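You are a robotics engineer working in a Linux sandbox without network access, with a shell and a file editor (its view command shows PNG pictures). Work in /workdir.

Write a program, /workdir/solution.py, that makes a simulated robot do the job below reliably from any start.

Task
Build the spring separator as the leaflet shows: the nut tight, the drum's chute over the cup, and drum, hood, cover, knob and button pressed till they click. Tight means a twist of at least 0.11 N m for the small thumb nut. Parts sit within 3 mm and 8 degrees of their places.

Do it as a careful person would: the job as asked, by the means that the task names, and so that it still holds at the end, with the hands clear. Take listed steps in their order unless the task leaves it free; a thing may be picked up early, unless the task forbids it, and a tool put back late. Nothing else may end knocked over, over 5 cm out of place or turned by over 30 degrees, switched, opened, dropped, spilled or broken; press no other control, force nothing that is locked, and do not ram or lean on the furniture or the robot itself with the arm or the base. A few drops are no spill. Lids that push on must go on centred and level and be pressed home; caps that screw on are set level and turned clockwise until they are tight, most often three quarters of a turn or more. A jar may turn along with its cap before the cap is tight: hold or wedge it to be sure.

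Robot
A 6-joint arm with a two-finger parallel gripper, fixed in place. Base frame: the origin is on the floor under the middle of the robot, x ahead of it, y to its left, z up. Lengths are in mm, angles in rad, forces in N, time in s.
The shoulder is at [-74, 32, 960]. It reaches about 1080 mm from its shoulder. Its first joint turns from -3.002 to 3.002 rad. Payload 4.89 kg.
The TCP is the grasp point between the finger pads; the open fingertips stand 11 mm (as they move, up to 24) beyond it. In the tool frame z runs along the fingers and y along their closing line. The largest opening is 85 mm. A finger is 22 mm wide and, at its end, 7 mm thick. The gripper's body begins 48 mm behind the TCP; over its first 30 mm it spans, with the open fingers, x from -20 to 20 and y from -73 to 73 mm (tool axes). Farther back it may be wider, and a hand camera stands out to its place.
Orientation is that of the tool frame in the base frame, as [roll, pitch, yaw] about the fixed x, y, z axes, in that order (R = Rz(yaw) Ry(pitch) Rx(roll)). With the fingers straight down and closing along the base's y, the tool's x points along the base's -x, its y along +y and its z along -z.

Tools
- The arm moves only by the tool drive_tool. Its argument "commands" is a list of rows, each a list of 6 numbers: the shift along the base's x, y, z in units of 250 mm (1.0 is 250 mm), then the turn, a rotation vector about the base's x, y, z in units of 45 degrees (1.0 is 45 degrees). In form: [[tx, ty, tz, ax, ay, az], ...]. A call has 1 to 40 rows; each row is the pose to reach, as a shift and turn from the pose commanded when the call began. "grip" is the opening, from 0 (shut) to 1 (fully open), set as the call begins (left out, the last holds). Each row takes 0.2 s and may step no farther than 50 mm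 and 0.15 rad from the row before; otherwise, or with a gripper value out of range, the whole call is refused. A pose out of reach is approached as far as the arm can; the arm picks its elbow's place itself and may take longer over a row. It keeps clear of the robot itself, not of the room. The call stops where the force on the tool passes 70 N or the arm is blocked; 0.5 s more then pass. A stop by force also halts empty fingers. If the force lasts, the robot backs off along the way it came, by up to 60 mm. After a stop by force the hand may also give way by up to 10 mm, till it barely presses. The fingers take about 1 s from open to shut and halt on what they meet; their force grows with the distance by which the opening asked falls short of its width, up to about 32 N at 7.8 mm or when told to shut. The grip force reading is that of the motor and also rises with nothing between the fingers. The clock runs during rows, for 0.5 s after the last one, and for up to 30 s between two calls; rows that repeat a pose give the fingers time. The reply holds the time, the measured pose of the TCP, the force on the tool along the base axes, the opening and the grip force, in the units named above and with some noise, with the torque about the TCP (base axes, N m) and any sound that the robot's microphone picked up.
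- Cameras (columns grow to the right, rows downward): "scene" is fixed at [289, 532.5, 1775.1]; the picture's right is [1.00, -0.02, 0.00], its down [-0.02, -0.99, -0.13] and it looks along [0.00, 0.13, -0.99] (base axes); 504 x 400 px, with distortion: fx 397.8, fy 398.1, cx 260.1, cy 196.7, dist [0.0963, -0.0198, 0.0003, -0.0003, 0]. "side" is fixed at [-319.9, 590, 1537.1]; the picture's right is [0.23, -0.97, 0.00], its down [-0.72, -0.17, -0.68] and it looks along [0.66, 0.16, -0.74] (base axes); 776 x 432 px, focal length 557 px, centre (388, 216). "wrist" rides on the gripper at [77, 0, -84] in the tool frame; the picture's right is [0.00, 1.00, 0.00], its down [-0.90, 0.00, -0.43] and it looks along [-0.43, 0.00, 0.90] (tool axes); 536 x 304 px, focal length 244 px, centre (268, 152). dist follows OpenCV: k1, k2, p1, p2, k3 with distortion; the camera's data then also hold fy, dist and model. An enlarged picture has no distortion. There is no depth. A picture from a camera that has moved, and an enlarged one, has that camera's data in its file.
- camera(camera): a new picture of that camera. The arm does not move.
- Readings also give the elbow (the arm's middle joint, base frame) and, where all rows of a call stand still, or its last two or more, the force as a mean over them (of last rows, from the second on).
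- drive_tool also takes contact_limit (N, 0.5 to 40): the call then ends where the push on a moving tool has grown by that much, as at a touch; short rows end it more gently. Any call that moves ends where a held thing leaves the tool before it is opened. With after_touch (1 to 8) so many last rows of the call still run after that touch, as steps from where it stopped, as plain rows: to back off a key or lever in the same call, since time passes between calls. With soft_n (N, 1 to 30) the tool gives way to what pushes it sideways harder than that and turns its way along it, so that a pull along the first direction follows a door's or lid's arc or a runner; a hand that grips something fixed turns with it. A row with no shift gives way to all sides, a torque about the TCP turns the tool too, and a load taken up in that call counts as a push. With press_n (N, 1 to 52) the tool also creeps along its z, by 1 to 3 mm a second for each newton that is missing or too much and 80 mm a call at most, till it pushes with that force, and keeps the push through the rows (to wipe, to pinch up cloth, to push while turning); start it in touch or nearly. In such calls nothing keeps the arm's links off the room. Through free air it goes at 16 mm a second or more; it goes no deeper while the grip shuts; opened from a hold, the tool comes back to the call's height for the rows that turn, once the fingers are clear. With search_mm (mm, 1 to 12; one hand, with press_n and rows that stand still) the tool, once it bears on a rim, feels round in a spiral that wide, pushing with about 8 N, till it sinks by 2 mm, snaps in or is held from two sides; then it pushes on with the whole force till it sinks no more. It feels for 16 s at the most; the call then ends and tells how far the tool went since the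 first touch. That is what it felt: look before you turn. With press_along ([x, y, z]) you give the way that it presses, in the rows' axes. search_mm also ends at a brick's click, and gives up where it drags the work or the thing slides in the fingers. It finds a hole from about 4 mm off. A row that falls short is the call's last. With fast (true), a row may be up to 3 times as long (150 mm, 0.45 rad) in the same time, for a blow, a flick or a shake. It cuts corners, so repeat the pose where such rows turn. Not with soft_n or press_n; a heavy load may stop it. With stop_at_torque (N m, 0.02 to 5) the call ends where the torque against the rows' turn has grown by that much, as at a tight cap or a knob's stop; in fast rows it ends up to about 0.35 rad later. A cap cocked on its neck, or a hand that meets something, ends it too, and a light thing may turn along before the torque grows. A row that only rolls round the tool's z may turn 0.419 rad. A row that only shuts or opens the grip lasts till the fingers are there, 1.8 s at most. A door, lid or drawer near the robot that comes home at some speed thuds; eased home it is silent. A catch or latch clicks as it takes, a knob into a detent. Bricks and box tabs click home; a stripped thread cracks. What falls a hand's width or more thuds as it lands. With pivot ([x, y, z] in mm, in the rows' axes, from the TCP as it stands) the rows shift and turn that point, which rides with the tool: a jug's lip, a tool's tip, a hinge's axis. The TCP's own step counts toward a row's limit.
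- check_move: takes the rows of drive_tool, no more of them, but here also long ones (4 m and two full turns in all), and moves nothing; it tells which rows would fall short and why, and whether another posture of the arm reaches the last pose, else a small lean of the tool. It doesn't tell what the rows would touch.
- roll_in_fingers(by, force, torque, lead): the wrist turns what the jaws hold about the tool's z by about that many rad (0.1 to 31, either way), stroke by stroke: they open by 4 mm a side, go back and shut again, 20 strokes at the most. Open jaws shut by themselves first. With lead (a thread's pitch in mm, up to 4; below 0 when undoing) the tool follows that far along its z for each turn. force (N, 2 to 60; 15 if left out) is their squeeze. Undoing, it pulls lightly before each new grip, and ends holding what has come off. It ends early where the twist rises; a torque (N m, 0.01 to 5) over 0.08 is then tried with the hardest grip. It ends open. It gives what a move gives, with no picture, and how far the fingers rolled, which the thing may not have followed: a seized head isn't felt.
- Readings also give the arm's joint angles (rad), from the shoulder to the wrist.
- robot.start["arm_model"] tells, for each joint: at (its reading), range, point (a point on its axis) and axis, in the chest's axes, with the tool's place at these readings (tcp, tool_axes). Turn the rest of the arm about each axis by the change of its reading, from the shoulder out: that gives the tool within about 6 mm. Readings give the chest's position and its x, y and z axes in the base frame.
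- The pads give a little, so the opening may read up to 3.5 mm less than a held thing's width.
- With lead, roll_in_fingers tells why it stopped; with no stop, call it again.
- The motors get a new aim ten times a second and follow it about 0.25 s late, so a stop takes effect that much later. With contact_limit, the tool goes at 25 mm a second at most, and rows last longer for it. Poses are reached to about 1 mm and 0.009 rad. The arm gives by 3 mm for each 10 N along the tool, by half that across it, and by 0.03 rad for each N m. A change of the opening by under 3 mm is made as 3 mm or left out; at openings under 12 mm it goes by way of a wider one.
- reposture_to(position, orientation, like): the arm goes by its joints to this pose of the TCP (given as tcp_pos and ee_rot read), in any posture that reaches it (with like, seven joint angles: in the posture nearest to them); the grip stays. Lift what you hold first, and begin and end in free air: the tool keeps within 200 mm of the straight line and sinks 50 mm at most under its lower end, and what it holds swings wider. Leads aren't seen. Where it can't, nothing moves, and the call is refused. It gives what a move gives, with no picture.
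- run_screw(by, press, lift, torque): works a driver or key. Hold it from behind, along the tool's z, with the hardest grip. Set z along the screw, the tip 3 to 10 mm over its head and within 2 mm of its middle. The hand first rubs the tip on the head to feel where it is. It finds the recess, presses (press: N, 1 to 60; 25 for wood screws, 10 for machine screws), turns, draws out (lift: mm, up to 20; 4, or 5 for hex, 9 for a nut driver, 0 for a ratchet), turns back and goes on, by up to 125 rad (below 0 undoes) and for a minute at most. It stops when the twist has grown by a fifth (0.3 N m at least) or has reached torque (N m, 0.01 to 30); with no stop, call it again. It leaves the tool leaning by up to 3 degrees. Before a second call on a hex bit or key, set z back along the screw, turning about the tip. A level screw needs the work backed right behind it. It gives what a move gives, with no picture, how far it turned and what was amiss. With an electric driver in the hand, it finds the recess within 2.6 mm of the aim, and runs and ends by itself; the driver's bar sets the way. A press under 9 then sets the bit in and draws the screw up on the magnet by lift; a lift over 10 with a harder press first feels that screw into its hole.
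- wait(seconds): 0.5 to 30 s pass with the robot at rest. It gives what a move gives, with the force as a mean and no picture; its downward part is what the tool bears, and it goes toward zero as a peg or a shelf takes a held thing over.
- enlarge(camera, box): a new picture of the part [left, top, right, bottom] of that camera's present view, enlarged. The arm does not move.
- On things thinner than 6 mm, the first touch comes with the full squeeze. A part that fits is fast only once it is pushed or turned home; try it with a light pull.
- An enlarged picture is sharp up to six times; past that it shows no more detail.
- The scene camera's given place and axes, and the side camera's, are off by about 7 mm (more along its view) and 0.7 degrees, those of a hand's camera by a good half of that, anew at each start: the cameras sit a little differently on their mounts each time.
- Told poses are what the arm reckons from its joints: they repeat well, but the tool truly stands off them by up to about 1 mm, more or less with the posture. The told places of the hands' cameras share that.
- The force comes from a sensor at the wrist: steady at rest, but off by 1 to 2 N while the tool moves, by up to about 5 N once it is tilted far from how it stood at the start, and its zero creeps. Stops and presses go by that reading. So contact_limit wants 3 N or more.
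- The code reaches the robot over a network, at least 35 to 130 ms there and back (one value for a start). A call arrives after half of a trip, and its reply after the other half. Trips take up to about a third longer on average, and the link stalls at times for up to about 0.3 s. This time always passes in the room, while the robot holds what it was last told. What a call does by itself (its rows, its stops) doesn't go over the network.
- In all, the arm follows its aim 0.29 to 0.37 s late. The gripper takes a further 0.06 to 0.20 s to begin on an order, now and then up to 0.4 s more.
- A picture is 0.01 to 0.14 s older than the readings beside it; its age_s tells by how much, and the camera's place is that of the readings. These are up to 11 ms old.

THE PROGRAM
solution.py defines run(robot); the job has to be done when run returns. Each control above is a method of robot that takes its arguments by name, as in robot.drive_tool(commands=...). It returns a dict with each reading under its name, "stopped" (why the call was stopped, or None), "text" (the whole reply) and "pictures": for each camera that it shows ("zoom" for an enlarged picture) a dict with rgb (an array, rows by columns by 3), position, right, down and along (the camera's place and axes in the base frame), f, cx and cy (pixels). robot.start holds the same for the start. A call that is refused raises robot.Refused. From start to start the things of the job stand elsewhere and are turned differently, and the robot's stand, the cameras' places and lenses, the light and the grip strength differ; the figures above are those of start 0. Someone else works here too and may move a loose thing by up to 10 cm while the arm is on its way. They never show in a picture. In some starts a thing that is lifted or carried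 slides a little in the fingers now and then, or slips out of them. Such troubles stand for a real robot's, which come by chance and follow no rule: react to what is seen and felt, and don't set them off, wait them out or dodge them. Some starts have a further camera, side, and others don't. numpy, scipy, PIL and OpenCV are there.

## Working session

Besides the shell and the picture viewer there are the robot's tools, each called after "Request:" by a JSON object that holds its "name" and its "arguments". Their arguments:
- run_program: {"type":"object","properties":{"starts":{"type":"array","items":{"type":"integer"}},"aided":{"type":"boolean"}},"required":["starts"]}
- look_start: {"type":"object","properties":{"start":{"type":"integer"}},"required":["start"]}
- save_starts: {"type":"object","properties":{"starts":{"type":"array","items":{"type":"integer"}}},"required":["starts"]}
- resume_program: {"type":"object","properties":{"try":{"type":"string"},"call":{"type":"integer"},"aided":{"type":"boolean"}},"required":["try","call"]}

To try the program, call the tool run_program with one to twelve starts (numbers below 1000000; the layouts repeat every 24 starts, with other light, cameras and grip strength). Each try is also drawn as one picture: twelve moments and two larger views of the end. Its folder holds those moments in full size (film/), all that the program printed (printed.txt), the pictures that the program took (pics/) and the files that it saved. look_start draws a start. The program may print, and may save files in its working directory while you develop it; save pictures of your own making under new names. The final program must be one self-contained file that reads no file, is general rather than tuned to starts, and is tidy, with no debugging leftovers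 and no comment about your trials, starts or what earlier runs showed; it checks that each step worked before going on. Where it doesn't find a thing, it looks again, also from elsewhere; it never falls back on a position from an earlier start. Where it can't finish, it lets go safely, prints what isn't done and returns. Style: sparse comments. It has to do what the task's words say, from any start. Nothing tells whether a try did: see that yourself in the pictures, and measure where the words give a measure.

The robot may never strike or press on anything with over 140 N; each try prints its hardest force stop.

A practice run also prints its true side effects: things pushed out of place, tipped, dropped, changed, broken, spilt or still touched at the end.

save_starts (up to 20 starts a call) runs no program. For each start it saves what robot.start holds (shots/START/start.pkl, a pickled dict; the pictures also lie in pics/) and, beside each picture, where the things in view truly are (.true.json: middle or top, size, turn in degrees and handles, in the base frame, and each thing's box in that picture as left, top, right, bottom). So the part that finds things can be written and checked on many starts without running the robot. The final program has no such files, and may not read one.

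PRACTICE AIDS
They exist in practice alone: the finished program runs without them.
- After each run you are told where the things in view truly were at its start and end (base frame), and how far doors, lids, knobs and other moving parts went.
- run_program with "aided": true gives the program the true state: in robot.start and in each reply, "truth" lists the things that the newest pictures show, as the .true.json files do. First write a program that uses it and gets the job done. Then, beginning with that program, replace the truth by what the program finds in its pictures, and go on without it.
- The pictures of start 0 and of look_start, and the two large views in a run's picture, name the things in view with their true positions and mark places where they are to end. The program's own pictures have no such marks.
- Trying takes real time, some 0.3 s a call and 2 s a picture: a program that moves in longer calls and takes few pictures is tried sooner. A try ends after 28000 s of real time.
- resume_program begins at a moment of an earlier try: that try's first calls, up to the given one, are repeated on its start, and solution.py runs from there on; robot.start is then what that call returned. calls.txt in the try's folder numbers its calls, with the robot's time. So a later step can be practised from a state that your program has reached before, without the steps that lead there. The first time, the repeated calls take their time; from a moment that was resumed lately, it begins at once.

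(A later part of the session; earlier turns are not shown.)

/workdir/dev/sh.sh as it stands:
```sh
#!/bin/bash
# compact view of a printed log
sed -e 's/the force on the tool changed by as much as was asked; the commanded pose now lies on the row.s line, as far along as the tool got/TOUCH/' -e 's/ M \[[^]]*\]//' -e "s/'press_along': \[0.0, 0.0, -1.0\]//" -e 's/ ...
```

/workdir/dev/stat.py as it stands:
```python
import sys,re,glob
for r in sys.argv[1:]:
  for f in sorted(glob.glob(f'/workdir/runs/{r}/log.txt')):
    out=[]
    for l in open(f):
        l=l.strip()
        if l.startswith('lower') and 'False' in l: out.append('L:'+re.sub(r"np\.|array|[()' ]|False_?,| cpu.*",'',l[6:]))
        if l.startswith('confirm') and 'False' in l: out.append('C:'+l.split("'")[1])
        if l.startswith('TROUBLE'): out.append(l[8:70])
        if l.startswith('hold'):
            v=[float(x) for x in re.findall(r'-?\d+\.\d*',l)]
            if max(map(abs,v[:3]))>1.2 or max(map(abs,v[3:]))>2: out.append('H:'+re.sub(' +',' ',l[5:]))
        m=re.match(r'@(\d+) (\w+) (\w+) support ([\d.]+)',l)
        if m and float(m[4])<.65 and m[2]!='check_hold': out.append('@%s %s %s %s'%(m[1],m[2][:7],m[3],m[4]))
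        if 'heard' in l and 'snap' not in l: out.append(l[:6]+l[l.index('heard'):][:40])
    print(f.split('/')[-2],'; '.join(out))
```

Request:
{"name": "run_program", "arguments": {"starts": [1,3,6,7,12,13,14,15,16,17], "aided": true}}

```text
start 1: the program ran to its end; ended at 677 s after 402 calls; force stops 0; side effects: none; picture: runs/014_start1/film.png
truly, at the start (base frame, mm): separator base middle [328.0, 806.0, 779.0], turned -8.0 degrees; floor disc middle [169.0, 652.0, 745.0], turned 4.0 degrees; rotor middle [153.0, 759.0, 747.0], turned 1.0 degrees; catch cup middle [468.0, 683.0, 758.0], turned -109.0 degrees; baffle ring middle [64.0, 781.0, 749.0], turned 13.0 degrees; hopper middle [244.0, 944.0, 758.0], turned 27.0 degrees; battery middle [476.0, 901.0, 765.0], turned 166.0 degrees; battery middle [334.0, 664.0, 765.0], turned -150.0 degrees; small thumb nut middle [545.0, 613.0, 747.0], turned 58.0 degrees; separator drum middle [129.0, 889.0, 765.0], turned 13.0 degrees; drum hood middle [96.0, 632.0, 750.0], turned -177.0 degrees; battery cover middle [356.0, 935.0, 761.0], turned -83.0 degrees; speed knob middle [340.0, 610.0, 749.0], turned -171.0 degrees; run button middle [245.0, 679.0, 747.0], turned 61.0 degrees
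truly, at the end (base frame, mm): separator base middle [328.0, 805.0, 779.0], turned -8.0 degrees; floor disc middle [268.0, 820.0, 787.0], turned -8.0 degrees; rotor middle [267.0, 819.0, 799.0], turned 82.0 degrees; catch cup middle [336.0, 809.0, 800.0], turned 132.0 degrees; baffle ring middle [268.0, 819.0, 855.0], turned 11.0 degrees; hopper middle [268.0, 819.0, 883.0], turned 42.0 degrees; battery middle [410.0, 828.0, 807.0], turned 172.0 degrees; battery middle [405.0, 796.0, 807.0], turned -158.0 degrees; small thumb nut middle [268.0, 819.0, 813.0], turned 103.0 degrees; separator drum middle [279.0, 818.0, 818.0], turned -9.0 degrees; drum hood middle [268.0, 819.0, 866.0], turned -169.0 degrees; battery cover middle [408.0, 812.0, 809.0], turned -8.0 degrees; speed knob middle [399.0, 753.0, 791.0], turned -148.0 degrees; run button middle [350.0, 759.0, 790.0], turned 72.0 degrees; separator leaflet middle [242.0, 1104.0, 873.0], turned 0.0 degrees; wedge cord lock middle [-12.0, 800.0, 746.0], turned -25.0 degrees
TROUBLE 159 button no way to take the button
real 518 s

start 3: the program ran to its end; ended at 641 s after 401 calls; force stops 0; side effects: none; picture: runs/014_start3/film.png
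truly, at the start (base frame, mm): separator base middle [205.0, 745.0, 779.0], turned 0.0 degrees; floor disc middle [240.0, 859.0, 745.0], turned 131.0 degrees; rotor middle [75.0, 593.0, 747.0], turned 61.0 degrees; catch cup middle [443.0, 647.0, 758.0], turned 75.0 degrees; baffle ring middle [16.0, 692.0, 749.0], turned -108.0 degrees; hopper middle [124.0, 880.0, 758.0], turned 6.0 degrees; battery middle [301.0, 620.0, 765.0], turned -111.0 degrees; battery middle [399.0, 578.0, 765.0], turned -3.0 degrees; small thumb nut middle [190.0, 645.0, 747.0], turned 117.0 degrees; separator drum middle [-5.0, 795.0, 765.0], turned -157.0 degrees; drum hood middle [-14.0, 604.0, 750.0], turned 175.0 degrees; battery cover middle [396.0, 808.0, 761.0], turned -78.0 degrees; speed knob middle [185.0, 577.0, 749.0], turned -163.0 degrees; run button middle [254.0, 592.0, 747.0], turned -143.0 degrees; locating pin middle [524.0, 624.0, 764.0], turned 0.0 degrees; locating pin middle [566.0, 624.0, 764.0], turned 0.0 degrees
truly, at the end (base frame, mm): separator base middle [205.0, 745.0, 779.0], turned 0.0 degrees; floor disc middle [143.0, 750.0, 787.0], turned 60.0 degrees; rotor middle [143.0, 751.0, 799.0], turned 0.0 degrees; catch cup middle [211.0, 751.0, 800.0], turned 29.0 degrees; baffle ring middle [143.0, 751.0, 855.0], turned -60.0 degrees; hopper middle [143.0, 751.0, 883.0], turned 20.0 degrees; battery middle [282.0, 780.0, 807.0], turned -71.0 degrees; battery middle [282.0, 747.0, 807.0], turned 30.0 degrees; small thumb nut middle [143.0, 750.0, 813.0], turned 72.0 degrees; separator drum middle [155.0, 750.0, 818.0], turned 0.0 degrees; drum hood middle [143.0, 750.0, 866.0], turned -170.0 degrees; battery cover middle [283.0, 763.0, 809.0], turned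 0.0 degrees; speed knob middle [283.0, 703.0, 791.0], turned -161.0 degrees; run button middle [233.0, 702.0, 790.0], turned -90.0 degrees; separator leaflet middle [106.0, 1032.0, 873.0], turned -1.0 degrees; wedge cord lock middle [-112.0, 750.0, 746.0], turned -25.0 degrees
park the arm fell short
real 483 s

start 6: the program ran to its end; ended at 536 s after 269 calls; force stops 0; side effects: sep cover is still touched; picture: runs/014_start6/film.png
truly, at the start (base frame, mm): separator base middle [611.0, 443.0, 779.0], turned -47.0 degrees; floor disc middle [388.0, 424.0, 745.0], turned -45.0 degrees; rotor middle [482.0, 340.0, 747.0], turned 165.0 degrees; catch cup middle [731.0, 241.0, 758.0], turned 153.0 degrees; baffle ring middle [450.0, 585.0, 749.0], turned -38.0 degrees; hopper middle [653.0, 584.0, 758.0], turned -45.0 degrees; battery middle [737.0, 529.0, 765.0], turned -144.0 degrees; battery middle [604.0, 282.0, 765.0], turned -93.0 degrees; small thumb nut middle [610.0, 208.0, 747.0], turned -86.0 degrees; separator drum middle [533.0, 657.0, 765.0], turned 138.0 degrees; drum hood middle [374.0, 542.0, 750.0], turned 147.0 degrees; battery cover middle [789.0, 375.0, 761.0], turned -12.0 degrees; speed knob middle [465.0, 442.0, 749.0], turned 114.0 degrees; run button middle [730.0, 329.0, 747.0], turned 46.0 degrees; locating pin middle [741.0, 142.0, 764.0], turned -45.0 degrees; locating pin middle [771.0, 112.0, 764.0], turned -45.0 degrees
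truly, at the end (base frame, mm): separator base middle [624.0, 452.0, 779.0], turned -53.0 degrees; floor disc middle [590.0, 504.0, 787.0], turned -113.0 degrees; rotor middle [591.0, 505.0, 799.0], turned 127.0 degrees; catch cup middle [731.0, 241.0, 758.0], turned 153.0 degrees; baffle ring middle [450.0, 585.0, 749.0], turned -38.0 degrees; hopper middle [653.0, 584.0, 758.0], turned -45.0 degrees; battery middle [697.0, 411.0, 807.0], turned -103.0 degrees; battery middle [672.0, 391.0, 807.0], turned -102.0 degrees; small thumb nut middle [590.0, 505.0, 813.0], turned 179.0 degrees; separator drum middle [533.0, 657.0, 765.0], turned 138.0 degrees; drum hood middle [374.0, 542.0, 750.0], turned 147.0 degrees; battery cover middle [692.0, 404.0, 865.0], turned 132.0 degrees; speed knob middle [637.0, 365.0, 791.0], turned 97.0 degrees; run button middle [606.0, 404.0, 790.0], turned 87.0 degrees; stop collar middle [866.0, 280.0, 754.0], turned -45.0 degrees; lock nest middle [817.0, 230.0, 753.0], turned -52.0 degrees
TROUBLE 269 cover the cover does not go in
Traceback (most recent call last):
  File "solution.py", line 1333, in run
    b.build(step);break
    ~~~~~~~^^^^^^
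  File "solution.py", line 1239, in build
    return self.fit(step, goal)
           ~~~~~~~~^^^^^^^^^^^^
  File "solution.py", line 1222, in fit
    raise Trouble('the %s does not go in' % step.name)
<run_path>.Trouble: the cover does not go in

real 431 s

start 7: the program ran to its end; ended at 77 s after 48 calls; force stops 0; side effects: none; picture: runs/014_start7/film.png
truly, at the start (base frame, mm): separator base middle [324.0, 860.0, 779.0], turned -91.0 degrees; floor disc middle [152.0, 622.0, 745.0], turned -63.0 degrees; rotor middle [259.0, 671.0, 747.0], turned -3.0 degrees; catch cup middle [509.0, 645.0, 758.0], turned 177.0 degrees; baffle ring middle [100.0, 738.0, 749.0], turned 30.0 degrees; hopper middle [201.0, 789.0, 758.0], turned 148.0 degrees; battery middle [213.0, 909.0, 765.0], turned -95.0 degrees; battery middle [432.0, 821.0, 765.0], turned 37.0 degrees; small thumb nut middle [417.0, 703.0, 747.0], turned -112.0 degrees; separator drum middle [73.0, 900.0, 765.0], turned 139.0 degrees; drum hood middle [63.0, 640.0, 750.0], turned 23.0 degrees; battery cover middle [514.0, 878.0, 761.0], turned 114.0 degrees; speed knob middle [441.0, 627.0, 749.0], turned 153.0 degrees; run button middle [346.0, 650.0, 747.0], turned -131.0 degrees; triangle ring middle [-13.0, 662.0, 745.0], turned 20.0 degrees; round ring middle [-68.0, 730.0, 745.0], turned 0.0 degrees
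truly, at the end (base frame, mm): separator base middle [324.0, 860.0, 779.0], turned -91.0 degrees; floor disc middle [152.0, 622.0, 745.0], turned -63.0 degrees; rotor middle [259.0, 671.0, 747.0], turned -3.0 degrees; catch cup middle [509.0, 645.0, 758.0], turned 177.0 degrees; baffle ring middle [100.0, 738.0, 749.0], turned 30.0 degrees; hopper middle [201.0, 789.0, 758.0], turned 148.0 degrees; battery middle [213.0, 909.0, 765.0], turned -95.0 degrees; battery middle [432.0, 821.0, 765.0], turned 37.0 degrees; small thumb nut middle [417.0, 703.0, 747.0], turned -112.0 degrees; separator drum middle [73.0, 900.0, 765.0], turned 139.0 degrees; drum hood middle [63.0, 640.0, 750.0], turned 23.0 degrees; battery cover middle [514.0, 878.0, 761.0], turned 114.0 degrees; speed knob middle [441.0, 627.0, 749.0], turned 153.0 degrees; run button middle [346.0, 650.0, 747.0], turned -131.0 degrees; separator leaflet middle [240.0, 1108.0, 873.0], turned -3.0 degrees; stop collar middle [615.0, 860.0, 754.0], turned 0.0 degrees
Traceback (most recent call last):
  File "solution.py", line 1329, in run
    b.survey();photos(b);b.calibrate();wristphotos(b);print('mount',b.arm.mount[:3,3],b.room.base[:3,3])
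                         ~~~~~~~~~~~^^
  File "solution.py", line 991, in calibrate
    raise Trouble('the base was not found')
<run_path>.Trouble: the base was not found

real 58 s

start 12: the program ran to its end; ended at 122 s after 108 calls; force stops 0; side effects: sep rotor is still touched; picture: runs/014_start12/film.png
truly, at the start (base frame, mm): separator base middle [672.0, 453.0, 779.0], turned -45.0 degrees; floor disc middle [598.0, 311.0, 745.0], turned -103.0 degrees; rotor middle [674.0, 270.0, 747.0], turned 32.0 degrees; catch cup middle [719.0, 222.0, 758.0], turned -45.0 degrees; baffle ring middle [558.0, 645.0, 749.0], turned -37.0 degrees; hopper middle [542.0, 401.0, 758.0], turned -88.0 degrees; battery middle [737.0, 527.0, 765.0], turned -154.0 degrees; battery middle [794.0, 285.0, 765.0], turned -10.0 degrees; small thumb nut middle [459.0, 557.0, 747.0], turned 55.0 degrees; separator drum middle [661.0, 725.0, 765.0], turned 51.0 degrees; drum hood middle [476.0, 485.0, 750.0], turned 34.0 degrees; battery cover middle [868.0, 449.0, 761.0], turned 20.0 degrees; speed knob middle [842.0, 262.0, 749.0], turned 7.0 degrees; run button middle [494.0, 356.0, 747.0], turned 174.0 degrees; locating pin middle [812.0, 142.0, 764.0], turned -45.0 degrees; punch middle [841.0, 171.0, 767.0], turned -45.0 degrees
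truly, at the end (base frame, mm): separator base middle [672.0, 453.0, 779.0], turned -45.0 degrees; floor disc middle [631.0, 500.0, 787.0], turned -114.0 degrees; rotor middle [632.0, 500.0, 830.0], turned 135.0 degrees; catch cup middle [719.0, 222.0, 758.0], turned -45.0 degrees; baffle ring middle [558.0, 645.0, 749.0], turned -37.0 degrees; hopper middle [542.0, 401.0, 758.0], turned -88.0 degrees; battery middle [737.0, 527.0, 765.0], turned -154.0 degrees; battery middle [794.0, 285.0, 765.0], turned -10.0 degrees; small thumb nut middle [459.0, 557.0, 747.0], turned 55.0 degrees; separator drum middle [661.0, 725.0, 765.0], turned 51.0 degrees; drum hood middle [476.0, 485.0, 750.0], turned 34.0 degrees; battery cover middle [868.0, 449.0, 761.0], turned 20.0 degrees; speed knob middle [842.0, 262.0, 749.0], turned 7.0 degrees; run button middle [494.0, 356.0, 747.0], turned 174.0 degrees; wedge cord lock middle [451.0, 680.0, 746.0], turned -70.0 degrees; ladder lock middle [547.0, 777.0, 745.0], turned -30.0 degrees
TROUBLE 56 rotor the rotor left the fingers
TROUBLE 108 rotor the rotor does not go in
Traceback (most recent call last):
  File "solution.py", line 1333, in run
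    b.build(step);break
    ~~~~~~~^^^^^^
  File "solution.py", line 1239, in build
    return self.fit(step, goal)
           ~~~~~~~~^^^^^^^^^^^^
  File "solution.py", line 1222, in fit
    raise Trouble('the %s does not go in' % step.name)
<run_path>.Trouble: the rotor does not go in

real 110 s

start 13: the program ran to its end; ended at 654 s after 396 calls; force stops 0; side effects: none; picture: runs/014_start13/film.png
truly, at the start (base frame, mm): separator base middle [268.0, 716.0, 779.0], turned -7.0 degrees; floor disc middle [126.0, 592.0, 745.0], turned 82.0 degrees; rotor middle [200.0, 601.0, 747.0], turned -5.0 degrees; catch cup middle [497.0, 633.0, 758.0], turned -110.0 degrees; baffle ring middle [100.0, 687.0, 749.0], turned -88.0 degrees; hopper middle [293.0, 883.0, 758.0], turned 124.0 degrees; battery middle [433.0, 736.0, 765.0], turned 174.0 degrees; battery middle [485.0, 737.0, 765.0], turned -155.0 degrees; small thumb nut middle [22.0, 579.0, 747.0], turned 76.0 degrees; separator drum middle [62.0, 801.0, 765.0], turned 44.0 degrees; drum hood middle [15.0, 649.0, 750.0], turned -89.0 degrees; battery cover middle [529.0, 882.0, 761.0], turned -111.0 degrees; speed knob middle [351.0, 583.0, 749.0], turned -68.0 degrees; run button middle [435.0, 589.0, 747.0], turned -99.0 degrees; locating pin middle [574.0, 624.0, 764.0], turned 0.0 degrees; punch middle [574.0, 666.0, 767.0], turned 0.0 degrees
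truly, at the end (base frame, mm): separator base middle [268.0, 715.0, 779.0], turned -7.0 degrees; floor disc middle [208.0, 728.0, 787.0], turned 53.0 degrees; rotor middle [208.0, 728.0, 799.0], turned -7.0 degrees; catch cup middle [275.0, 720.0, 800.0], turned -157.0 degrees; baffle ring middle [207.0, 728.0, 855.0], turned 3.0 degrees; hopper middle [207.0, 728.0, 883.0], turned 113.0 degrees; battery middle [349.0, 740.0, 807.0], turned -107.0 degrees; battery middle [346.0, 708.0, 807.0], turned -137.0 degrees; small thumb nut middle [207.0, 728.0, 813.0], turned 24.0 degrees; separator drum middle [219.0, 726.0, 818.0], turned -7.0 degrees; drum hood middle [207.0, 728.0, 866.0], turned -77.0 degrees; battery cover middle [348.0, 724.0, 809.0], turned 173.0 degrees; speed knob middle [340.0, 664.0, 791.0], turned -77.0 degrees; run button middle [291.0, 669.0, 790.0], turned -37.0 degrees; wedge cord lock middle [-62.0, 750.0, 746.0], turned -25.0 degrees; separator leaflet middle [216.0, 1079.0, 873.0], turned 6.0 degrees
real 515 s

start 14: the program ran to its end; ended at 644 s after 408 calls; force stops 0; side effects: none; picture: runs/014_start14/film.png
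truly, at the start (base frame, mm): separator base middle [305.0, 695.0, 779.0], turned 0.0 degrees; floor disc middle [185.0, 570.0, 745.0], turned -105.0 degrees; rotor middle [258.0, 549.0, 747.0], turned 1.0 degrees; catch cup middle [530.0, 578.0, 758.0], turned -93.0 degrees; baffle ring middle [94.0, 673.0, 749.0], turned -106.0 degrees; hopper middle [276.0, 805.0, 758.0], turned -22.0 degrees; battery middle [542.0, 653.0, 765.0], turned 109.0 degrees; battery middle [476.0, 649.0, 765.0], turned -54.0 degrees; small thumb nut middle [381.0, 821.0, 747.0], turned 0.0 degrees; separator drum middle [77.0, 899.0, 765.0], turned 4.0 degrees; drum hood middle [95.0, 559.0, 750.0], turned 7.0 degrees; battery cover middle [346.0, 525.0, 761.0], turned -73.0 degrees; speed knob middle [364.0, 600.0, 749.0], turned 70.0 degrees; run button middle [175.0, 511.0, 747.0], turned 150.0 degrees; triangle ring middle [-13.0, 562.0, 745.0], turned 20.0 degrees
truly, at the end (base frame, mm): separator base middle [305.0, 695.0, 779.0], turned 0.0 degrees; floor disc middle [244.0, 700.0, 787.0], turned -120.0 degrees; rotor middle [243.0, 700.0, 799.0], turned 90.0 degrees; catch cup middle [311.0, 700.0, 800.0], turned -120.0 degrees; baffle ring middle [243.0, 700.0, 855.0], turned -149.0 degrees; hopper middle [243.0, 700.0, 883.0], turned -70.0 degrees; battery middle [383.0, 729.0, 807.0], turned 150.0 degrees; battery middle [383.0, 696.0, 807.0], turned 50.0 degrees; small thumb nut middle [243.0, 700.0, 813.0], turned -24.0 degrees; separator drum middle [255.0, 700.0, 818.0], turned -1.0 degrees; drum hood middle [243.0, 700.0, 866.0], turned -59.0 degrees; battery cover middle [383.0, 713.0, 809.0], turned 0.0 degrees; speed knob middle [383.0, 653.0, 791.0],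 turned 60.0 degrees; run button middle [333.0, 652.0, 790.0], turned 110.0 degrees; separator leaflet middle [377.0, 966.0, 873.0], turned -4.0 degrees; wedge cord lock middle [-12.0, 700.0, 746.0], turned -25.0 degrees
TROUBLE 139 rear battery the rear battery is no longer there
real 510 s

start 15: the program ran to its end; ended at 612 s after 377 calls; force stops 0; side effects: none; picture: runs/014_start15/film.png
truly, at the start (base frame, mm): separator base middle [746.0, 3.0, 779.0], turned -101.0 degrees; floor disc middle [583.0, 133.0, 745.0], turned -95.0 degrees; rotor middle [619.0, 9.0, 747.0], turned -57.0 degrees; catch cup middle [601.0, -144.0, 758.0], turned 152.0 degrees; baffle ring middle [709.0, 198.0, 749.0], turned -74.0 degrees; hopper middle [877.0, 31.0, 758.0], turned -121.0 degrees; battery middle [859.0, -230.0, 765.0], turned -6.0 degrees; battery middle [909.0, -177.0, 765.0], turned -136.0 degrees; small thumb nut middle [803.0, 172.0, 747.0], turned 120.0 degrees; separator drum middle [900.0, 157.0, 765.0], turned -7.0 degrees; drum hood middle [584.0, 211.0, 750.0], turned -92.0 degrees; battery cover middle [779.0, -234.0, 761.0], turned 0.0 degrees; speed knob middle [796.0, -165.0, 749.0], turned 162.0 degrees; run button middle [630.0, -55.0, 747.0], turned 49.0 degrees; locating pin middle [624.0, -324.0, 764.0], turned -90.0 degrees; locating pin middle [624.0, -366.0, 764.0], turned -90.0 degrees
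truly, at the end (base frame, mm): separator base middle [746.0, 2.0, 779.0], turned -101.0 degrees; floor disc middle [762.0, 62.0, 787.0], turned -131.0 degrees; rotor middle [763.0, 62.0, 799.0], turned -102.0 degrees; catch cup middle [750.0, -4.0, 800.0], turned -171.0 degrees; baffle ring middle [763.0, 62.0, 855.0], turned -152.0 degrees; hopper middle [762.0, 62.0, 883.0], turned -160.0 degrees; battery middle [764.0, -81.0, 807.0], turned -31.0 degrees; battery middle [732.0, -74.0, 807.0], turned -141.0 degrees; small thumb nut middle [763.0, 62.0, 813.0], turned 43.0 degrees; separator drum middle [760.0, 50.0, 818.0], turned -101.0 degrees; drum hood middle [763.0, 62.0, 866.0], turned -111.0 degrees; battery cover middle [748.0, -78.0, 809.0], turned -100.0 degrees; speed knob middle [689.0, -66.0, 791.0], turned -121.0 degrees; run button middle [698.0, -17.0, 790.0], turned 59.0 degrees; separator leaflet middle [1070.0, -34.0, 873.0], turned -94.0 degrees; wedge cord lock middle [750.0, 312.0, 746.0], turned -115.0 degrees
real 489 s

start 16: the program ran to its end; ended at 519 s after 298 calls; force stops 0; side effects: sep baffle is still touched; picture: runs/014_start16/film.png
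truly, at the start (base frame, mm): separator base middle [528.0, -470.0, 779.0], turned -134.0 degrees; floor disc middle [496.0, -272.0, 745.0], turned 94.0 degrees; rotor middle [437.0, -410.0, 747.0], turned 130.0 degrees; catch cup middle [361.0, -469.0, 758.0], turned 84.0 degrees; baffle ring middle [655.0, -257.0, 749.0], turned -137.0 degrees; hopper middle [791.0, -427.0, 758.0], turned 24.0 degrees; battery middle [494.0, -698.0, 765.0], turned 171.0 degrees; battery middle [402.0, -323.0, 765.0], turned -135.0 degrees; small thumb nut middle [214.0, -520.0, 747.0], turned 44.0 degrees; separator drum middle [719.0, -354.0, 765.0], turned 48.0 degrees; drum hood middle [591.0, -192.0, 750.0], turned -91.0 degrees; battery cover middle [579.0, -600.0, 761.0], turned 145.0 degrees; speed knob middle [674.0, -512.0, 749.0], turned 164.0 degrees; run button middle [370.0, -655.0, 747.0], turned 112.0 degrees; locating pin middle [183.0, -629.0, 764.0], turned -135.0 degrees; locating pin middle [212.0, -600.0, 764.0], turned -135.0 degrees
truly, at the end (base frame, mm): separator base middle [528.0, -470.0, 779.0], turned -134.0 degrees; floor disc middle [574.0, -429.0, 787.0], turned 6.0 degrees; rotor middle [574.0, -429.0, 799.0], turned 136.0 degrees; catch cup middle [528.0, -478.0, 800.0], turned 136.0 degrees; baffle ring middle [582.0, -439.0, 893.0], turned -144.0 degrees; hopper middle [791.0, -427.0, 758.0], turned 24.0 degrees; battery middle [499.0, -551.0, 807.0], turned -144.0 degrees; battery middle [476.0, -528.0, 807.0], turned -113.0 degrees; small thumb nut middle [574.0, -429.0, 813.0], turned 40.0 degrees; separator drum middle [719.0, -354.0, 765.0], turned 48.0 degrees; drum hood middle [591.0, -192.0, 750.0], turned -91.0 degrees;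 battery cover middle [487.0, -539.0, 809.0], turned -134.0 degrees; speed knob middle [443.0, -498.0, 791.0], turned 176.0 degrees; run button middle [477.0, -461.0, 790.0], turned 157.0 degrees; wedge cord lock middle [751.0, -239.0, 746.0], turned -160.0 degrees; separator leaflet middle [682.0, -745.0, 873.0], turned -136.0 degrees
TROUBLE 273 drum the arm fell short
TROUBLE 279 drum the arm fell short
TROUBLE 285 drum the arm fell short
Traceback (most recent call last):
  File "solution.py", line 1333, in run
    b.build(step);break
    ~~~~~~~^^^^^^
  File "solution.py", line 1239, in build
    return self.fit(step, goal)
           ~~~~~~~~^^^^^^^^^^^^
  File "solution.py", line 1217, in fit
    goal = self.line_up(step, local)
  File "solution.py", line 1146, in line_up
    mate = room.base @ room.built[step.mate]
                       ~~~~~~~~~~^^^^^^^^^^^
KeyError: 'drum'

real 389 s

start 17: the program ran to its end; ended at 596 s after 373 calls; force stops 0; side effects: none; picture: runs/014_start17/film.png
truly, at the start (base frame, mm): separator base middle [629.0, 342.0, 779.0], turned -50.0 degrees; floor disc middle [423.0, 398.0, 745.0], turned -48.0 degrees; rotor middle [443.0, 307.0, 747.0], turned -13.0 degrees; catch cup middle [677.0, 154.0, 758.0], turned 112.0 degrees; baffle ring middle [450.0, 499.0, 749.0], turned -64.0 degrees; hopper middle [672.0, 489.0, 758.0], turned 171.0 degrees; battery middle [785.0, 260.0, 765.0], turned 63.0 degrees; battery middle [724.0, 197.0, 765.0], turned 28.0 degrees; small thumb nut middle [486.0, 250.0, 747.0], turned 91.0 degrees; separator drum middle [527.0, 571.0, 776.0], turned -80.0 degrees; drum hood middle [337.0, 460.0, 750.0], turned -36.0 degrees; battery cover middle [781.0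, 376.0, 761.0], turned -154.0 degrees; speed knob middle [706.0, 414.0, 749.0], turned -118.0 degrees; run button middle [373.0, 352.0, 747.0], turned -122.0 degrees; locating pin middle [741.0, 71.0, 764.0], turned -45.0 degrees; locating pin middle [771.0, 41.0, 764.0], turned -45.0 degrees
truly, at the end (base frame, mm): separator base middle [629.0, 342.0, 779.0], turned -50.0 degrees; floor disc middle [593.0, 393.0, 787.0], turned -120.0 degrees; rotor middle [592.0, 393.0, 799.0], turned 40.0 degrees; catch cup middle [637.0, 340.0, 800.0], turned 109.0 degrees; baffle ring middle [593.0, 393.0, 855.0], turned -60.0 degrees; hopper middle [593.0, 393.0, 883.0], turned -170.0 degrees; battery middle [706.0, 305.0, 807.0], turned 110.0 degrees; battery middle [681.0, 284.0, 807.0], turned 39.0 degrees; small thumb nut middle [593.0, 393.0, 813.0], turned 60.0 degrees; separator drum middle [600.0, 384.0, 818.0], turned -51.0 degrees; drum hood middle [593.0, 393.0, 866.0], turned -40.0 degrees; battery cover middle [693.0, 294.0, 809.0], turned -50.0 degrees; speed knob middle [647.0, 256.0, 791.0], turned -100.0 degrees; run button middle [614.0, 293.0, 790.0], turned -150.0 degrees; separator leaflet middle [850.0, 537.0, 873.0], turned -48.0 degrees; wedge cord lock middle [380.0, 609.0, 746.0], turned -70.0 degrees
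real 457 s
```

```bash
cd /workdir && python dev/stat.py '014_*'; echo; dev/sh.sh runs/014_start6/log.txt | awk '/next_move \(.cover/{p=1} p' | cut -c1-210 | head -90
```

```text
014_start1 L:rotor,[0.7,26.06]cpu0.0; 159 button no way to take the button
014_start12 56 rotor the rotor left the fingers; L:rotor,[0.42,27.33]cpu0.0; L:rotor,[1.42,14.78]cpu0.0; L:rotor,[0.44,15.]cpu0.0; L:rotor,[0.27,14.78]cpu0.0; 108 rotor the rotor does not go in
014_start13 L:disc,[0.69,7.76]cpu0.0; L:rotor,[0.73,25.7]cpu0.0
014_start14 L:disc,[0.05,8.69]cpu0.0; L:rotor,[0.41,26.22]cpu0.0; L:rotor,[0.32,14.97]cpu0.0; L:rotor,[0.18,14.89]cpu0.0; @139 inspect battery 0.07; 139 rear battery the rear battery is no longer there
014_start15 L:rotor,[0.2,27.28]cpu0.0; L:cover,[1.16,14.52]cpu0.0
014_start16 L:rotor,[0.5,26.52]cpu0.0; 273 drum the arm fell short; 279 drum the arm fell short; 285 drum the arm fell short
014_start17 L:rotor,[0.74,25.86]cpu0.0; @193 inspect cover 0.36
014_start3 L:rotor,[0.47,26.64]cpu0.0
014_start6 L:rotor,[0.38,25.92]cpu0.0; H:cover shift [ 1.5 -0.04 0.18] turn [-0.03 1.76 0.11]; @230 check_b base 0.36; L:cover,[0.4,48.93]cpu0.0; L:cover,[3.33,49.35]cpu0.0; L:cover,[3.18,49.58]cpu0.0; L:cover,[3.38,49.41]cpu0.0; 269 cover the cover does not go in
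014_start7 @14 calibra base 0.51; @16 calibra base 0.34; @19 calibra base 0.43; @23 calibra base 0.51; @25 calibra base 0.35; @28 calibra base 0.41; @32 calibra base 0.50; @34 calibra base 0.35; @37 calibra base 0.42; @41 calibra base 0.50; @43 calibra base 0.35; @46 calibra base 0.43

next_move ('cover', 'aside', 2.0, 74.0, 'lean', 12, 12, 'q6', ([ 0.48, -0.27]), ([488.76, 423.07])) cpu 0.7
  #192 t=388 9 {'grip': 1.0} [825.2, 367.4, 881.3] F [-0.9, 0.1, 0.1] w 85.1 0.2
  @193 inspect cover support 0.99 [815.76 368.99 760.54] yaw 167.5 tilt 90.0
next_move ('cover', 'aside', 2.0, 74.0, 'lean', 12, 12, 'q6', ([ 0.49, -0.26]), ([488.92, 422.93])) cpu 0.7
  #194 t=390 3 {'grip': 1.0} [796.8, 373.2, 826.4] F [-1.1, -0.2, -0.5] w 85.1 0.2
  #195 t=392 3 [797.0, 373.3, 810.9] F [-0.5, 0.2, 0.2] w 85.1 0.1
  @196 inspect cover support 0.78 [815.69 369.11 760.01] yaw 167.6 tilt 90.0
  #197 t=395 7 {'cl': 7} [788.1, 375.4, 766.1] F [-0.4, -0.8, 0.9] w 85.1 0.0
  #198 t=397 1 {'grip': 0.0} [788.2, 375.5, 766.4] F [-0.9, -0.6, 0.6] w 73.6 37.4
  #199 t=398 1 [788.2, 375.5, 786.3] F [-0.9, 0.7, -0.9] w 73.6 37.3
  #200 t=402 14 [469.8, 402.1, 802.2] F [-0.4, -0.5, -0.7] w 73.6 37.4
  @201 check_hold cover support 1.00 [488.83 422.93 795.48] yaw -75.3 tilt 89.9
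hold cover shift [0.04 0.08 0.13] turn [ 0.02  0.12 -0.06]
  #202 t=403 2 [469.8, 402.0, 772.8] F [0.1, 0.0, -0.6] w 73.6 37.1
  #203 t=405 6 {'cl': 3.5} [470.1, 402.1, 766.3] F [0.4, -0.1, -0.2] w 73.6 37.2 stopped in row 6: TOUCH
  #204 t=406 1 {'grip': 1.0} [470.1, 402.0, 766.3] F [-0.2, 0.2, -0.6] w 85.1 0.1
  #205 t=408 3 [476.9, 409.3, 814.3] F [-0.3, 0.3, -1.1] w 85.1 0.1
next_move ('cover', 'raise', 2.0, 74.0, 'lean', 45, 45, 'q6', ([-0.31, -1.47]), ([430.69, 443.01])) cpu 0.5
  #206 t=411 11 {'grip': 1.0} [427.3, 356.4, 866.9] F [-1.1, 2.8, 0.2] w 85.1 0.1
  @207 inspect cover support 1.00 [489.7  423.33 760.19] yaw -132.5 tilt 90.0
next_move ('cover', 'raise', 2.0, 74.0, 'lean', 45, 45, 'q6', ([-0.31, -1.47]), ([430.69, 443.01])) cpu 0.4
  #208 t=414 3 {'grip': 1.0} [438.2, 366.7, 821.1] F [-1.8, 2.3, 1.4] w 85.1 0.0
  #209 t=415 3 [438.1, 367.0, 806.7] F [-1.6, 2.9, 0.6] w 85.1 0.0
  @210 inspect cover support 0.88 [489.87 423.98 760.48] yaw -132.3 tilt 90.0
  #211 t=419 9 {'cl': 7} [467.4, 398.4, 764.9] F [-2.2, 2.4, 1.3] w 85.1 0.1
  #212 t=421 1 {'grip': 0.0} [467.4, 398.3, 765.3] F [-2.2, 2.4, 1.5] w 73.6 37.2
  #213 t=422 1 [467.3, 398.5, 784.4] F [-1.9, 2.6, -0.9] w 73.6 37.0
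  #214 t=428 24 [426.9, 446.6, 808.6] F [2.0, 1.2, -2.6] w 73.6 36.6
  @215 check_hold cover support 1.00 [430.32 443.46 774.32] yaw -40.1 tilt 0.2
hold cover shift [ 0.13  0.07 -0.03] turn [-0.    0.17 -0.  ]
  #216 t=429 2 [427.1, 446.3, 779.4] F [2.5, 1.1, -2.4] w 73.6 37.1
  #217 t=431 7 {'cl': 3.5} [427.1, 446.4, 773.8] F [2.2, 1.5, -1.2] w 73.6 37.3 stopped in row 6: TOUCH
  #218 t=433 1 {'grip': 1.0} [427.1, 446.4, 773.7] F [2.0, 1.2, -1.8] w 85.1 0.0
  #219 t=434 4 [389.4, 477.6, 823.0] F [2.1, 0.7, -1.9] w 85.1 0.1
next_move ('cover', 'home', 1.2, 42, 'lean', 0, 0, 'q6', ([-0.23, -0.37]), ([677.69, 398.42])) cpu 0.1
  #220 t=438 15 {'grip': 1.0} [439.9, 454.3, 898.2] F [-0.8, 0.8, -0.5] w 85.1 0.1
  @221 inspect cover support 1.00 [430.38 443.67 739.01] yaw -40.1 tilt 0.0
next_move ('cover', 'home', 1.2, 42, 'lean', 0, 0, 'q6', ([-0.23, -0.37]), ([677.69, 398.42])) cpu 0.1
  #222 t=440 3 {'grip': 0.67} [430.3, 443.7, 845.4] F [-0.5, -0.1, -1.0] w 57.1 0.1
  #223 t=442 3 [430.5, 443.6, 830.5] F [-0.6, -0.3, -0.1] w 57.1 0.1
  @224 inspect cover support 1.00 [430.52 443.76 739.42] yaw -40.1 tilt 0.0
  #225 t=444 7 {'cl': 7} [430.3, 443.7, 789.0] F [-0.1, 0.5, 0.4] w 57.1 0.1
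  #226 t=447 1 {'grip': 0.0} [430.3, 443.7, 789.1] F [-0.1, 0.5, 0.3] w 41.7 36.5
  #227 t=448 1 [430.4, 443.5, 809.3] F [-0.9, 0.2, -0.9] w 41.7 36.4
  #228 t=450 9 [686.4, 406.6, 910.1] F [-0.4, 0.5, -0.9] w 41.7 36.4
  @229 check_hold cover support 0.97 [685.99 405.54 860.31] yaw -46.8 tilt 1.8
hold cover shift [ 1.5  -0.04  0.18] turn [-0.03  1.76  0.11]
  @230 check_base base support 0.36 [610.54 442.93 739.07] yaw -46.4 tilt 0.0
  @230 check_base base support 0.69 [623.42 451.91 738.83] yaw -46.6 tilt 0.0
  #232 t=452 1 [691.0, 407.1, 894.2] F [0.0, 0.3, -0.3] w 41.7 36.6
   miss rad/tan/z [ 0.48 -0.35 -0.17] rot [-2.85  0.98 -2.2 ]
  #233 t=453 2 [690.6, 407.3, 888.3] F [-0.5, 0.4, 0.2] w 41.7 36.7
   miss rad/tan/z [ 0.25  0.04 -0.07] rot [-2.85  0.98 -2.2 ]
  #234 t=454 3 [690.8, 407.2, 884.3] F [-0.1, -0.5, -0.2] w 41.7 36.7
   miss rad/tan/z [ 0.37 -0.15 -0.07] rot [-2.85  0.98 -2.2 ]
  #235 t=456 20 {'cl': 5} [690.6, 406.9, 879.3] F [-0.4, 0.2, 0.6] w 41.7 36.9 stopped in row 5: TOUCH
   miss rad/tan/z [ 0.03 -0.3  50.93] rot [-2.85  0.98 -2.2 ]
lower ('cover', np.False_, ([ 0.4 , 48.93])) cpu 0.0
  #236 t=457 1 [690.4, 407.0, 888.3] F [-0.3, 0.2, -0.8] w 41.7 36.1
  #237 t=458 2 [698.8, 415.7, 910.5] F [-0.4, 0.3, -1.0] w 41.7 36.3
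  @238 check_hold cover support 0.99 [698.82 415.87 860.63] yaw -46.3 tilt 0.2
hold cover shift [ 0.44  0.03 -0.06] turn [-0.03  0.41 -0.03]
  @239 check_base base support 0.66 [623.22 451.78 738.9 ] yaw -46.6 tilt 0.0
  #241 t=460 1 [690.2, 407.7, 894.8] F [-0.3, 0.0, -0.7] w 41.7 36.5
   miss rad/tan/z [0.27 0.44 0.45] rot [ 4.53  3.98 -1.6 ]
  #242 t=461 2 [690.3, 406.7, 888.3] F [-0.5, 0.3, -0.9] w 41.7 36.9
   miss rad/tan/z [-0.19 -0.45 -0.05] rot [-0.47  2.01 -2.81]
  #243 t=462 3 [689.8, 407.6, 883.6] F [-0.7, -0.2, -0.2] w 41.7 36.6
   miss rad/tan/z [-0.12  0.57 -0.75] rot [-2.06  0.51 -2.9 ]
  #244 t=464 20 {'cl': 5} [690.2, 407.5, 879.5] F [-0.4, 0.7, 0.1] w 41.7 36.8 stopped in row 5: TOUCH
   miss rad/tan/z [ 0.16  0.27 51.15] rot [-3.43  1.97 -2.9 ]
  #245 t=481 2 {'press_n': 8, , 'search_mm': 2.5} [690.5, 405.0, 879.7] F [-1.7, 2.5, 6.7] w 41.7 36.6 the tool went since the first touch: [0.3, -2.4, 0.2]
  #246 t=482 2 {'press_n': 2, } [691.0, 404.0, 879.7] F [-0.9, 1.5, 1.9] w 41.7 36.7
lower ('cover', np.False_, ([ 3.33, 49.35])) cpu 0.0
  #247 t=483 1 [690.9, 403.8, 887.3] F [-0.6, 0.5, -0.7] w 41.7 36.8
  #248 t=484 2 [698.4, 415.7, 911.1] F [-0.3, 0.1, -0.5] w 41.7 36.4
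  @249 check_hold cover support 0.98 [698.44 415.61 861.48] yaw -46.6 tilt 0.5
hold cover shift [ 0.23  0.01 -0.07] turn [-0.01  0.35  0.04]
  @250 check_base base support 0.68 [623.23 451.86 738.91] yaw -46.7 tilt 0.0
  #252 t=486 1 [690.1, 406.9, 894.3] F [0.0, 0.5, -0.9] w 41.7 37.3
   miss rad/tan/z [-0.04 -0.2   0.08] rot [ 0.15 -1.47 -1.39]
  #253 t=487 2 [690.0, 407.7, 888.0] F [-0.7, 0.4, -0.5] w 41.7 36.6
   miss rad/tan/z [ 0.31  0.52 -0.22] rot [ 1.01 -0.66 -5.34]
  #254 t=489 3 [690.5, 406.7, 885.0] F [-0.3, 0.0, -0.4] w 41.7 36.8
   miss rad/tan/z [ 0.19 -0.59  0.78] rot [ 1.01 -0.66 -5.34]
  #255 t=490 20 {'cl': 5} [690.4, 406.6, 879.8] F [0.1, 0.7, 0.4] w 41.7 36.7 stopped in row 4: TOUCH
   miss rad/tan/z [ 0.05 -0.62 51.58] rot [ 1.01 -0.66 -5.34]
  #256 t=508 2 {'press_n': 8, , 'search_mm': 2.5} [692.4, 405.5, 879.5] F [-2.3, 2.4, 8.1] w 41.7 36.1 the tool went since the first touch: [1.8, -1.2, 0.0]
  #257 t=509 2 {'press_n': 2, } [692.6, 405.0, 879.8] F [-0.8, 0.9, 2.2] w 41.7 36.8
lower ('cover', np.False_, ([ 3.18, 49.58])) cpu 0.0
```

```bash
cd /workdir && grep -h "check_base base support" runs/01[34]_*/log.txt | awk '{print $5}' | sort -n | awk '{a[NR]=$1} END{for(i=1;i<=20;i++) printf "%s ",a[i]; print ""; for(p=1;p<=10;p++) printf "%s ",a[int(NR*p/10)]; print NR}'; dev/sh.sh runs/014_start12/log.txt | awk '/next_move \(.rotor/{p=1} p' | grep -v "miss rad" | cut -c1-230 | head -75
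```

```text
0.22 0.23 0.36 0.66 0.67 0.68 0.69 0.84 0.86 0.87 0.89 0.89 0.89 0.90 0.90 0.90 0.90 0.91 0.91 0.91 
0.94 0.95 0.96 0.96 0.97 0.98 0.98 0.99 0.99 1.00 473
next_move ('rotor', 'home', 4.4, 43, 'lean', 0, 0, 'q6', ([ 1.23, -0.24]), ([631.2 , 500.03])) cpu 0.1
  #48 t=56 10 {'grip': 1.0} [681.5, 256.8, 842.5] F [-0.2, 0.0, 0.6] w 85.2 0.0
  @49 inspect rotor support 0.96 [672.71 270.99 741.29] yaw 32.1 tilt 0.0
next_move ('rotor', 'home', 4.4, 43, 'lean', 0, 0, 'q6', ([ 1.23, -0.24]), ([631.2 , 500.03])) cpu 0.2
  #50 t=58 2 {'grip': 0.68} [672.6, 270.6, 808.2] F [0.0, 0.4, 0.4] w 58.5 0.0
  #51 t=60 3 [672.8, 270.8, 792.7] F [0.1, 0.1, 0.5] w 58.5 0.1
  @52 inspect rotor support 0.98 [672.57 271.33 741.51] yaw 31.9 tilt 0.0
  #53 t=62 5 {'cl': 7} [672.6, 271.8, 767.0] F [0.0, -0.1, 0.3] w 58.5 0.1
  #54 t=64 1 {'grip': 0.0} [672.6, 271.8, 767.2] F [-0.7, 0.1, 2.8] w 42.8 38.7
  #55 t=65 1 [672.4, 271.6, 786.5] F [0.2, 0.2, -0.4] w 42.8 38.9
  #56 t=66 17 [674.7, 305.7, 819.5] F [-0.7, -0.1, 0.2] w 7.5 0.4 stopped in row 4: the held thing left the tool; the commanded pose is now the measured one
TROUBLE 56 rotor the rotor left the fingers
  #57 t=67 3 [674.3, 306.1, 879.6] F [-0.4, 0.5, -0.1] w 0.0 31.9
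next_move ('rotor', 'home', 4.4, 43, 'lean', 0, 0, 'q6', ([ 1.23, -0.24]), ([631.69, 500.38])) cpu 0.1
  #59 t=69 4 {'grip': 1.0} [682.3, 257.0, 842.1] F [-0.3, 0.1, 0.5] w 85.2 0.3
  @60 inspect rotor support 0.97 [672.83 271.   741.46] yaw 32.4 tilt 0.0
next_move ('rotor', 'home', 4.4, 43, 'lean', 0, 0, 'q6', ([ 1.22, -0.24]), ([631.69, 500.38])) cpu 0.1
  #61 t=71 2 {'grip': 0.68} [672.8, 271.2, 807.8] F [0.0, 0.0, 0.2] w 58.0 0.0
  #62 t=72 3 [672.8, 271.0, 792.9] F [-0.2, 0.1, -0.1] w 58.0 0.1
  @63 inspect rotor support 0.98 [672.59 271.57 741.26] yaw 32.4 tilt 0.0
  #64 t=74 5 {'cl': 7} [673.1, 271.3, 766.0] F [-0.5, 0.1, 0.3] w 58.0 0.1
  #65 t=76 1 {'grip': 0.0} [673.1, 271.3, 766.1] F [0.3, 0.2, 0.8] w 42.8 39.0
  #66 t=77 1 [672.9, 271.1, 786.0] F [-0.2, 0.1, -0.2] w 42.8 38.9
  #67 t=82 17 [640.5, 509.5, 871.9] F [-0.5, -0.1, -0.3] w 42.8 39.4
  @68 check_hold rotor support 0.98 [640.83 508.8  847.5 ] yaw 135.5 tilt 0.2
hold rotor shift [ 0.25 -0.03  0.14] turn [-0.01 -0.02 -0.32]
  @69 check_base base support 0.97 [671.54 452.76 739.75] yaw -44.9 tilt 0.0
  #71 t=83 1 [632.0, 500.9, 856.1] F [-0.1, 0.1, 0.3] w 42.8 39.1
  #72 t=84 2 [632.0, 500.9, 850.6] F [-0.2, -0.1, 0.2] w 42.8 39.6
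  #73 t=85 3 [632.1, 500.9, 846.5] F [0.0, 0.2, 0.0] w 42.8 39.6
  #74 t=86 12 {'cl': 5} [631.9, 501.0, 843.7] F [-0.2, 0.1, 0.2] w 42.8 39.3 stopped in row 3: TOUCH
lower ('rotor', np.False_, ([ 0.42, 27.33])) cpu 0.0
  #75 t=87 1 [632.0, 500.9, 850.0] F [0.0, 0.0, -0.2] w 42.8 39.2
  #76 t=89 4 [640.2, 508.7, 872.9] F [0.2, 0.0, 0.3] w 42.8 39.5
  @77 check_hold rotor support 1.00 [640.   508.28 847.82] yaw 134.9 tilt 0.4
hold rotor shift [-0.06  0.03  0.08] turn [ 0.04 -0.08  0.12]
  @78 check_base base support 0.97 [671.5  452.65 739.94] yaw -44.9 tilt 0.0
  #80 t=90 1 [631.5, 500.4, 856.6] F [-0.2, 0.3, 0.0] w 42.8 38.9
  #81 t=91 2 [631.4, 500.2, 851.0] F [-0.4, 0.1, 0.0] w 42.8 39.3
  #82 t=92 3 [632.2, 500.9, 846.9] F [-0.2, 0.0, 0.0] w 42.8 39.1
  #83 t=94 12 {'cl': 5} [632.3, 501.1, 843.8] F [0.0, 0.0, 0.5] w 42.8 39.4 stopped in row 3: TOUCH
  #84 t=98 2 {'press_n': 8, , 'search_mm': 2.5} [630.3, 500.7, 831.6] F [0.3, -0.4, 1.0] w 42.8 39.2 the tool went since the first touch: [-1.7, 0.0, -11.9] stopped in row 2: it sank and bears again, or is held from two sides; the
  #85 t=99 2 {'press_n': 2, } [630.3, 500.7, 831.5] F [0.3, -0.3, 2.7] w 42.8 38.6
lower ('rotor', np.False_, ([ 1.42, 14.78])) cpu 0.0
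  #86 t=100 2 [630.2, 501.0, 849.4] F [-0.3, 0.0, 0.2] w 42.8 39.2
  #87 t=101 4 [640.6, 509.4, 872.6] F [0.2, 0.0, -0.1] w 42.8 39.0
  @88 check_hold rotor support 0.99 [640.4 509.  847.6] yaw 135.0 tilt 0.2
hold rotor shift [-0.04 -0.02  0.08] turn [ 0.01 -0.14 -0.03]
  @89 check_base base support 0.97 [671.41 452.54 739.91] yaw -44.9 tilt 0.0
  #91 t=103 1 [631.6, 500.5, 857.1] F [-0.2, 0.8, 0.3] w 42.8 39.0
  #92 t=104 2 [631.9, 500.6, 850.8] F [-0.2, 0.2, 0.3] w 42.8 39.4
  #93 t=105 3 [631.9, 500.5, 847.1] F [0.1, 0.0, 0.1] w 42.8 38.9
  #94 t=106 12 {'cl': 5} [631.5, 500.4, 843.2] F [-0.1, -0.1, 0.8] w 42.8 38.8 stopped in row 3: TOUCH
  #95 t=109 2 {'press_n': 8, , 'search_mm': 2.5} [631.2, 500.2, 831.9] F [0.2, 0.1, -0.1] w 42.8 39.2 the tool went since the first touch: [-0.1, -0.1, -11.1] stopped in row 2: it sank and bears again, or is held from two sides; t
  #96 t=110 2 {'press_n': 2, } [631.2, 500.2, 831.8] F [-0.3, -0.1, 2.6] w 42.8 39.4
lower ('rotor', np.False_, ([ 0.44, 15.  ])) cpu 0.0
  #97 t=111 2 [631.0, 499.9, 848.6] F [0.0, 0.2, -0.1] w 42.8 39.4
  #98 t=112 3 [640.2, 509.2, 872.6] F [-0.3, 0.2, -0.1] w 42.8 38.9
  @99 check_hold rotor support 1.00 [640.06 508.76 847.43] yaw 135.0 tilt 0.2
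hold rotor shift [-0.04 -0.    0.05] turn [ 0.01 -0.06  0.  ]
  @100 check_base base support 0.97 [671.35 452.51 739.91] yaw -44.9 tilt 0.0
  #102 t=114 1 [631.8, 500.3, 857.5] F [-0.3, -0.2, 0.4] w 42.8 39.2
  #103 t=115 2 [631.7, 500.5, 850.9] F [0.2, 0.1, -0.3] w 42.8 39.1
  #104 t=116 3 [631.7, 500.5, 846.8] F [-0.4, 0.0, 0.1] w 42.8 39.2
  #105 t=118 12 {'cl': 5} [631.5, 500.4, 843.1] F [-0.1, -0.3, 0.7] w 42.8 38.9 stopped in row 4: TOUCH
  #106 t=120 2 {'press_n': 8, , 'search_mm': 2.5} [631.4, 500.3, 831.7] F [-0.5, 0.1, 1.3] w 42.8 39.3 the tool went since the first touch: [-0.2, -0.2, -11.1] stopped in row 2: it sank and bears again, or is held from two sides; 
  #107 t=121 2 {'press_n': 2, } [631.4, 500.3, 831.6] F [-0.5, 0.1, 2.6] w 42.8 39.5
lower ('rotor', np.False_, ([ 0.27, 14.78])) cpu 0.0
  #108 t=122 2 [630.9, 500.1, 849.3] F [-0.2, 0.0, -0.1] w 42.8 38.6
TROUBLE 108 rotor the rotor does not go in
Traceback (most recent call last):
  File "solution.py", line 1333, in run
    b.build(step);break
    ~~~~~~~^^^^^^
  File "solution.py", line 1239, in build
```

```bash
cd /workdir && dev/sh.sh runs/014_start16/log.txt | awk '/next_move \(.drum/{p=1} p' | grep -v "miss rad" | cut -c1-330 | head -16; dev/sh.sh runs/014_start1/log.txt | grep -B8 -A6 TROUBLE | cut -c1-200;  dev/sh.sh runs/014_start3/log.txt | head -5 | cut -c1-400
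```

```text
next_move ('drum', 'raise', 3.2, 59.2, 'lean', 38, 52, 'q6', ([ 0.03, -0.18]), ([ 307.7 , -529.49])) cpu 0.1
  #270 t=491 11 {'grip': 1.0} [692.6, -368.9, 875.0] F [-2.5, -2.7, -0.7] w 85.1 0.1
  @271 inspect drum support 0.82 [ 684.36 -337.95  768.35] yaw 48.1 tilt 90.0
next_move ('drum', 'raise', 3.1, 59.2, 'lean', 38, 52, 'q6', ([ 0.03, -0.18]), ([ 307.7 , -529.49])) cpu 0.1
  #272 t=492 2 {'grip': 0.87} [700.9, -365.3, 843.1] F [-2.4, -2.7, -0.6] w 73.9 0.0
  #273 t=493 4 [711.6, -371.5, 838.1] F [-2.4, -2.3, -1.0] w 73.9 0.0 out of reach, approached as far as the arm can: row 1 (row 1: joint 3 at its end (1 is at the shoulder); short by 10.0 mm and 0.0 rad)
TROUBLE 273 drum the arm fell short
  #274 t=495 3 [690.7, -359.1, 898.1] F [-2.0, -2.6, -1.0] w 73.9 0.0
next_move ('drum', 'raise', 3.2, 59.2, 'lean', 38, 52, 'q6', ([ 0.03, -0.18]), ([ 308., -530.])) cpu 0.1
  #276 t=496 2 {'grip': 1.0} [692.1, -369.3, 874.2] F [-2.6, -2.4, -0.6] w 85.1 0.1
  @277 inspect drum support 0.83 [ 684.36 -337.78  767.84] yaw 48.0 tilt 90.0
next_move ('drum', 'raise', 3.1, 59.2, 'lean', 38, 52, 'q6', ([ 0.03, -0.18]), ([ 308., -530.])) cpu 0.1
  #278 t=498 2 {'grip': 0.87} [701.0, -365.2, 842.3] F [-2.5, -2.3, -0.5] w 73.9 0.0
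  #279 t=499 4 [712.2, -371.1, 837.9] F [-2.6, -2.3, -0.5] w 73.9 0.1 out of reach, approached as far as the arm can: row 1 (row 1: joint 3 at its end (1 is at the shoulder); short by 9.0 mm and 0.0 rad)
TROUBLE 279 drum the arm fell short
  #280 t=501 3 [690.8, -358.9, 898.1] F [-2.7, -2.5, -0.8] w 73.9 0.1
  @155 check_base base support 0.96 [328.77 805.01 742.87] yaw -8.2 tilt 0.0
lower ('front battery', True, ([0.14, 0.35])) cpu 0.1
  #156 t=346 1 {'grip': 0.39} [405.8, 795.3, 833.1] F [0.5, -0.6, 0.6] w 33.6 0.0
  #157 t=348 3 [405.9, 795.3, 878.6] F [-0.5, -0.7, 0.5] w 33.6 0.0
  @158 check_base base support 0.95 [329.05 804.91 742.65] yaw -8.3 tilt 0.0
  @159 check_base battery support 0.96 [406.63 795.03 785.29] yaw -98.3 tilt 0.2
confirm ('front battery', True, ([-0.19, -0.42,  0.93])) cpu 0.2
next_move ('button', 'home', inf) cpu 0.4
TROUBLE 159 button no way to take the button
  #160 t=350 3 [406.0, 795.8, 938.7] F [0.0, -0.5, 0.0] w 33.6 0.1
next_move ('button', 'home', 1.7, 17, 'lean', 0, 0, 'q6', ([-0.3 , -0.57]), ([349.94, 758.49])) cpu 0.2
  #162 t=352 7 {'grip': 1.0} [247.1, 694.1, 839.1] F [0.1, -0.2, 0.7] w 85.2 0.0
  @163 inspect button support 0.94 [245.66 678.15 742.63] yaw 61.0 tilt 0.0
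next_move ('button', 'home', 1.7, 17, 'lean', 0, 0, 'q6', ([-0.3 , -0.57]), ([349.94, 758.49])) cpu 0.2
  #164 t=354 2 {'grip': 0.38} [246.0, 678.5, 810.4] F [-0.3, -0.5, 0.4] w 31.6 0.0
  #2 t=4 20 {'grip': 1.0} [-183.5, 398.3, 1038.6] F [0.0, 0.6, 0.1] w 85.2 0.0 out of reach, approached as far as the arm can: row 17 (row 17: the arm would meet the robot's body; short by 26.0 mm and 0.105 rad)
park the arm fell short
  #13 t=9 16 {'grip': 1.0} [205.5, 745.9, 915.2] F [-0.8, -0.2, -0.2] w 85.2 0.0
  #15 t=13 16 {'grip': 1.0} [204.8, 745.5, 914.8] F [-0.5, -0.1, 0.0] w 85.2 0.1
  #17 t=18 19 {'grip': 1.0} [204.7, 744.6, 915.1] F [0.0, 0.4, -0.2] w 85.2 0.0
```

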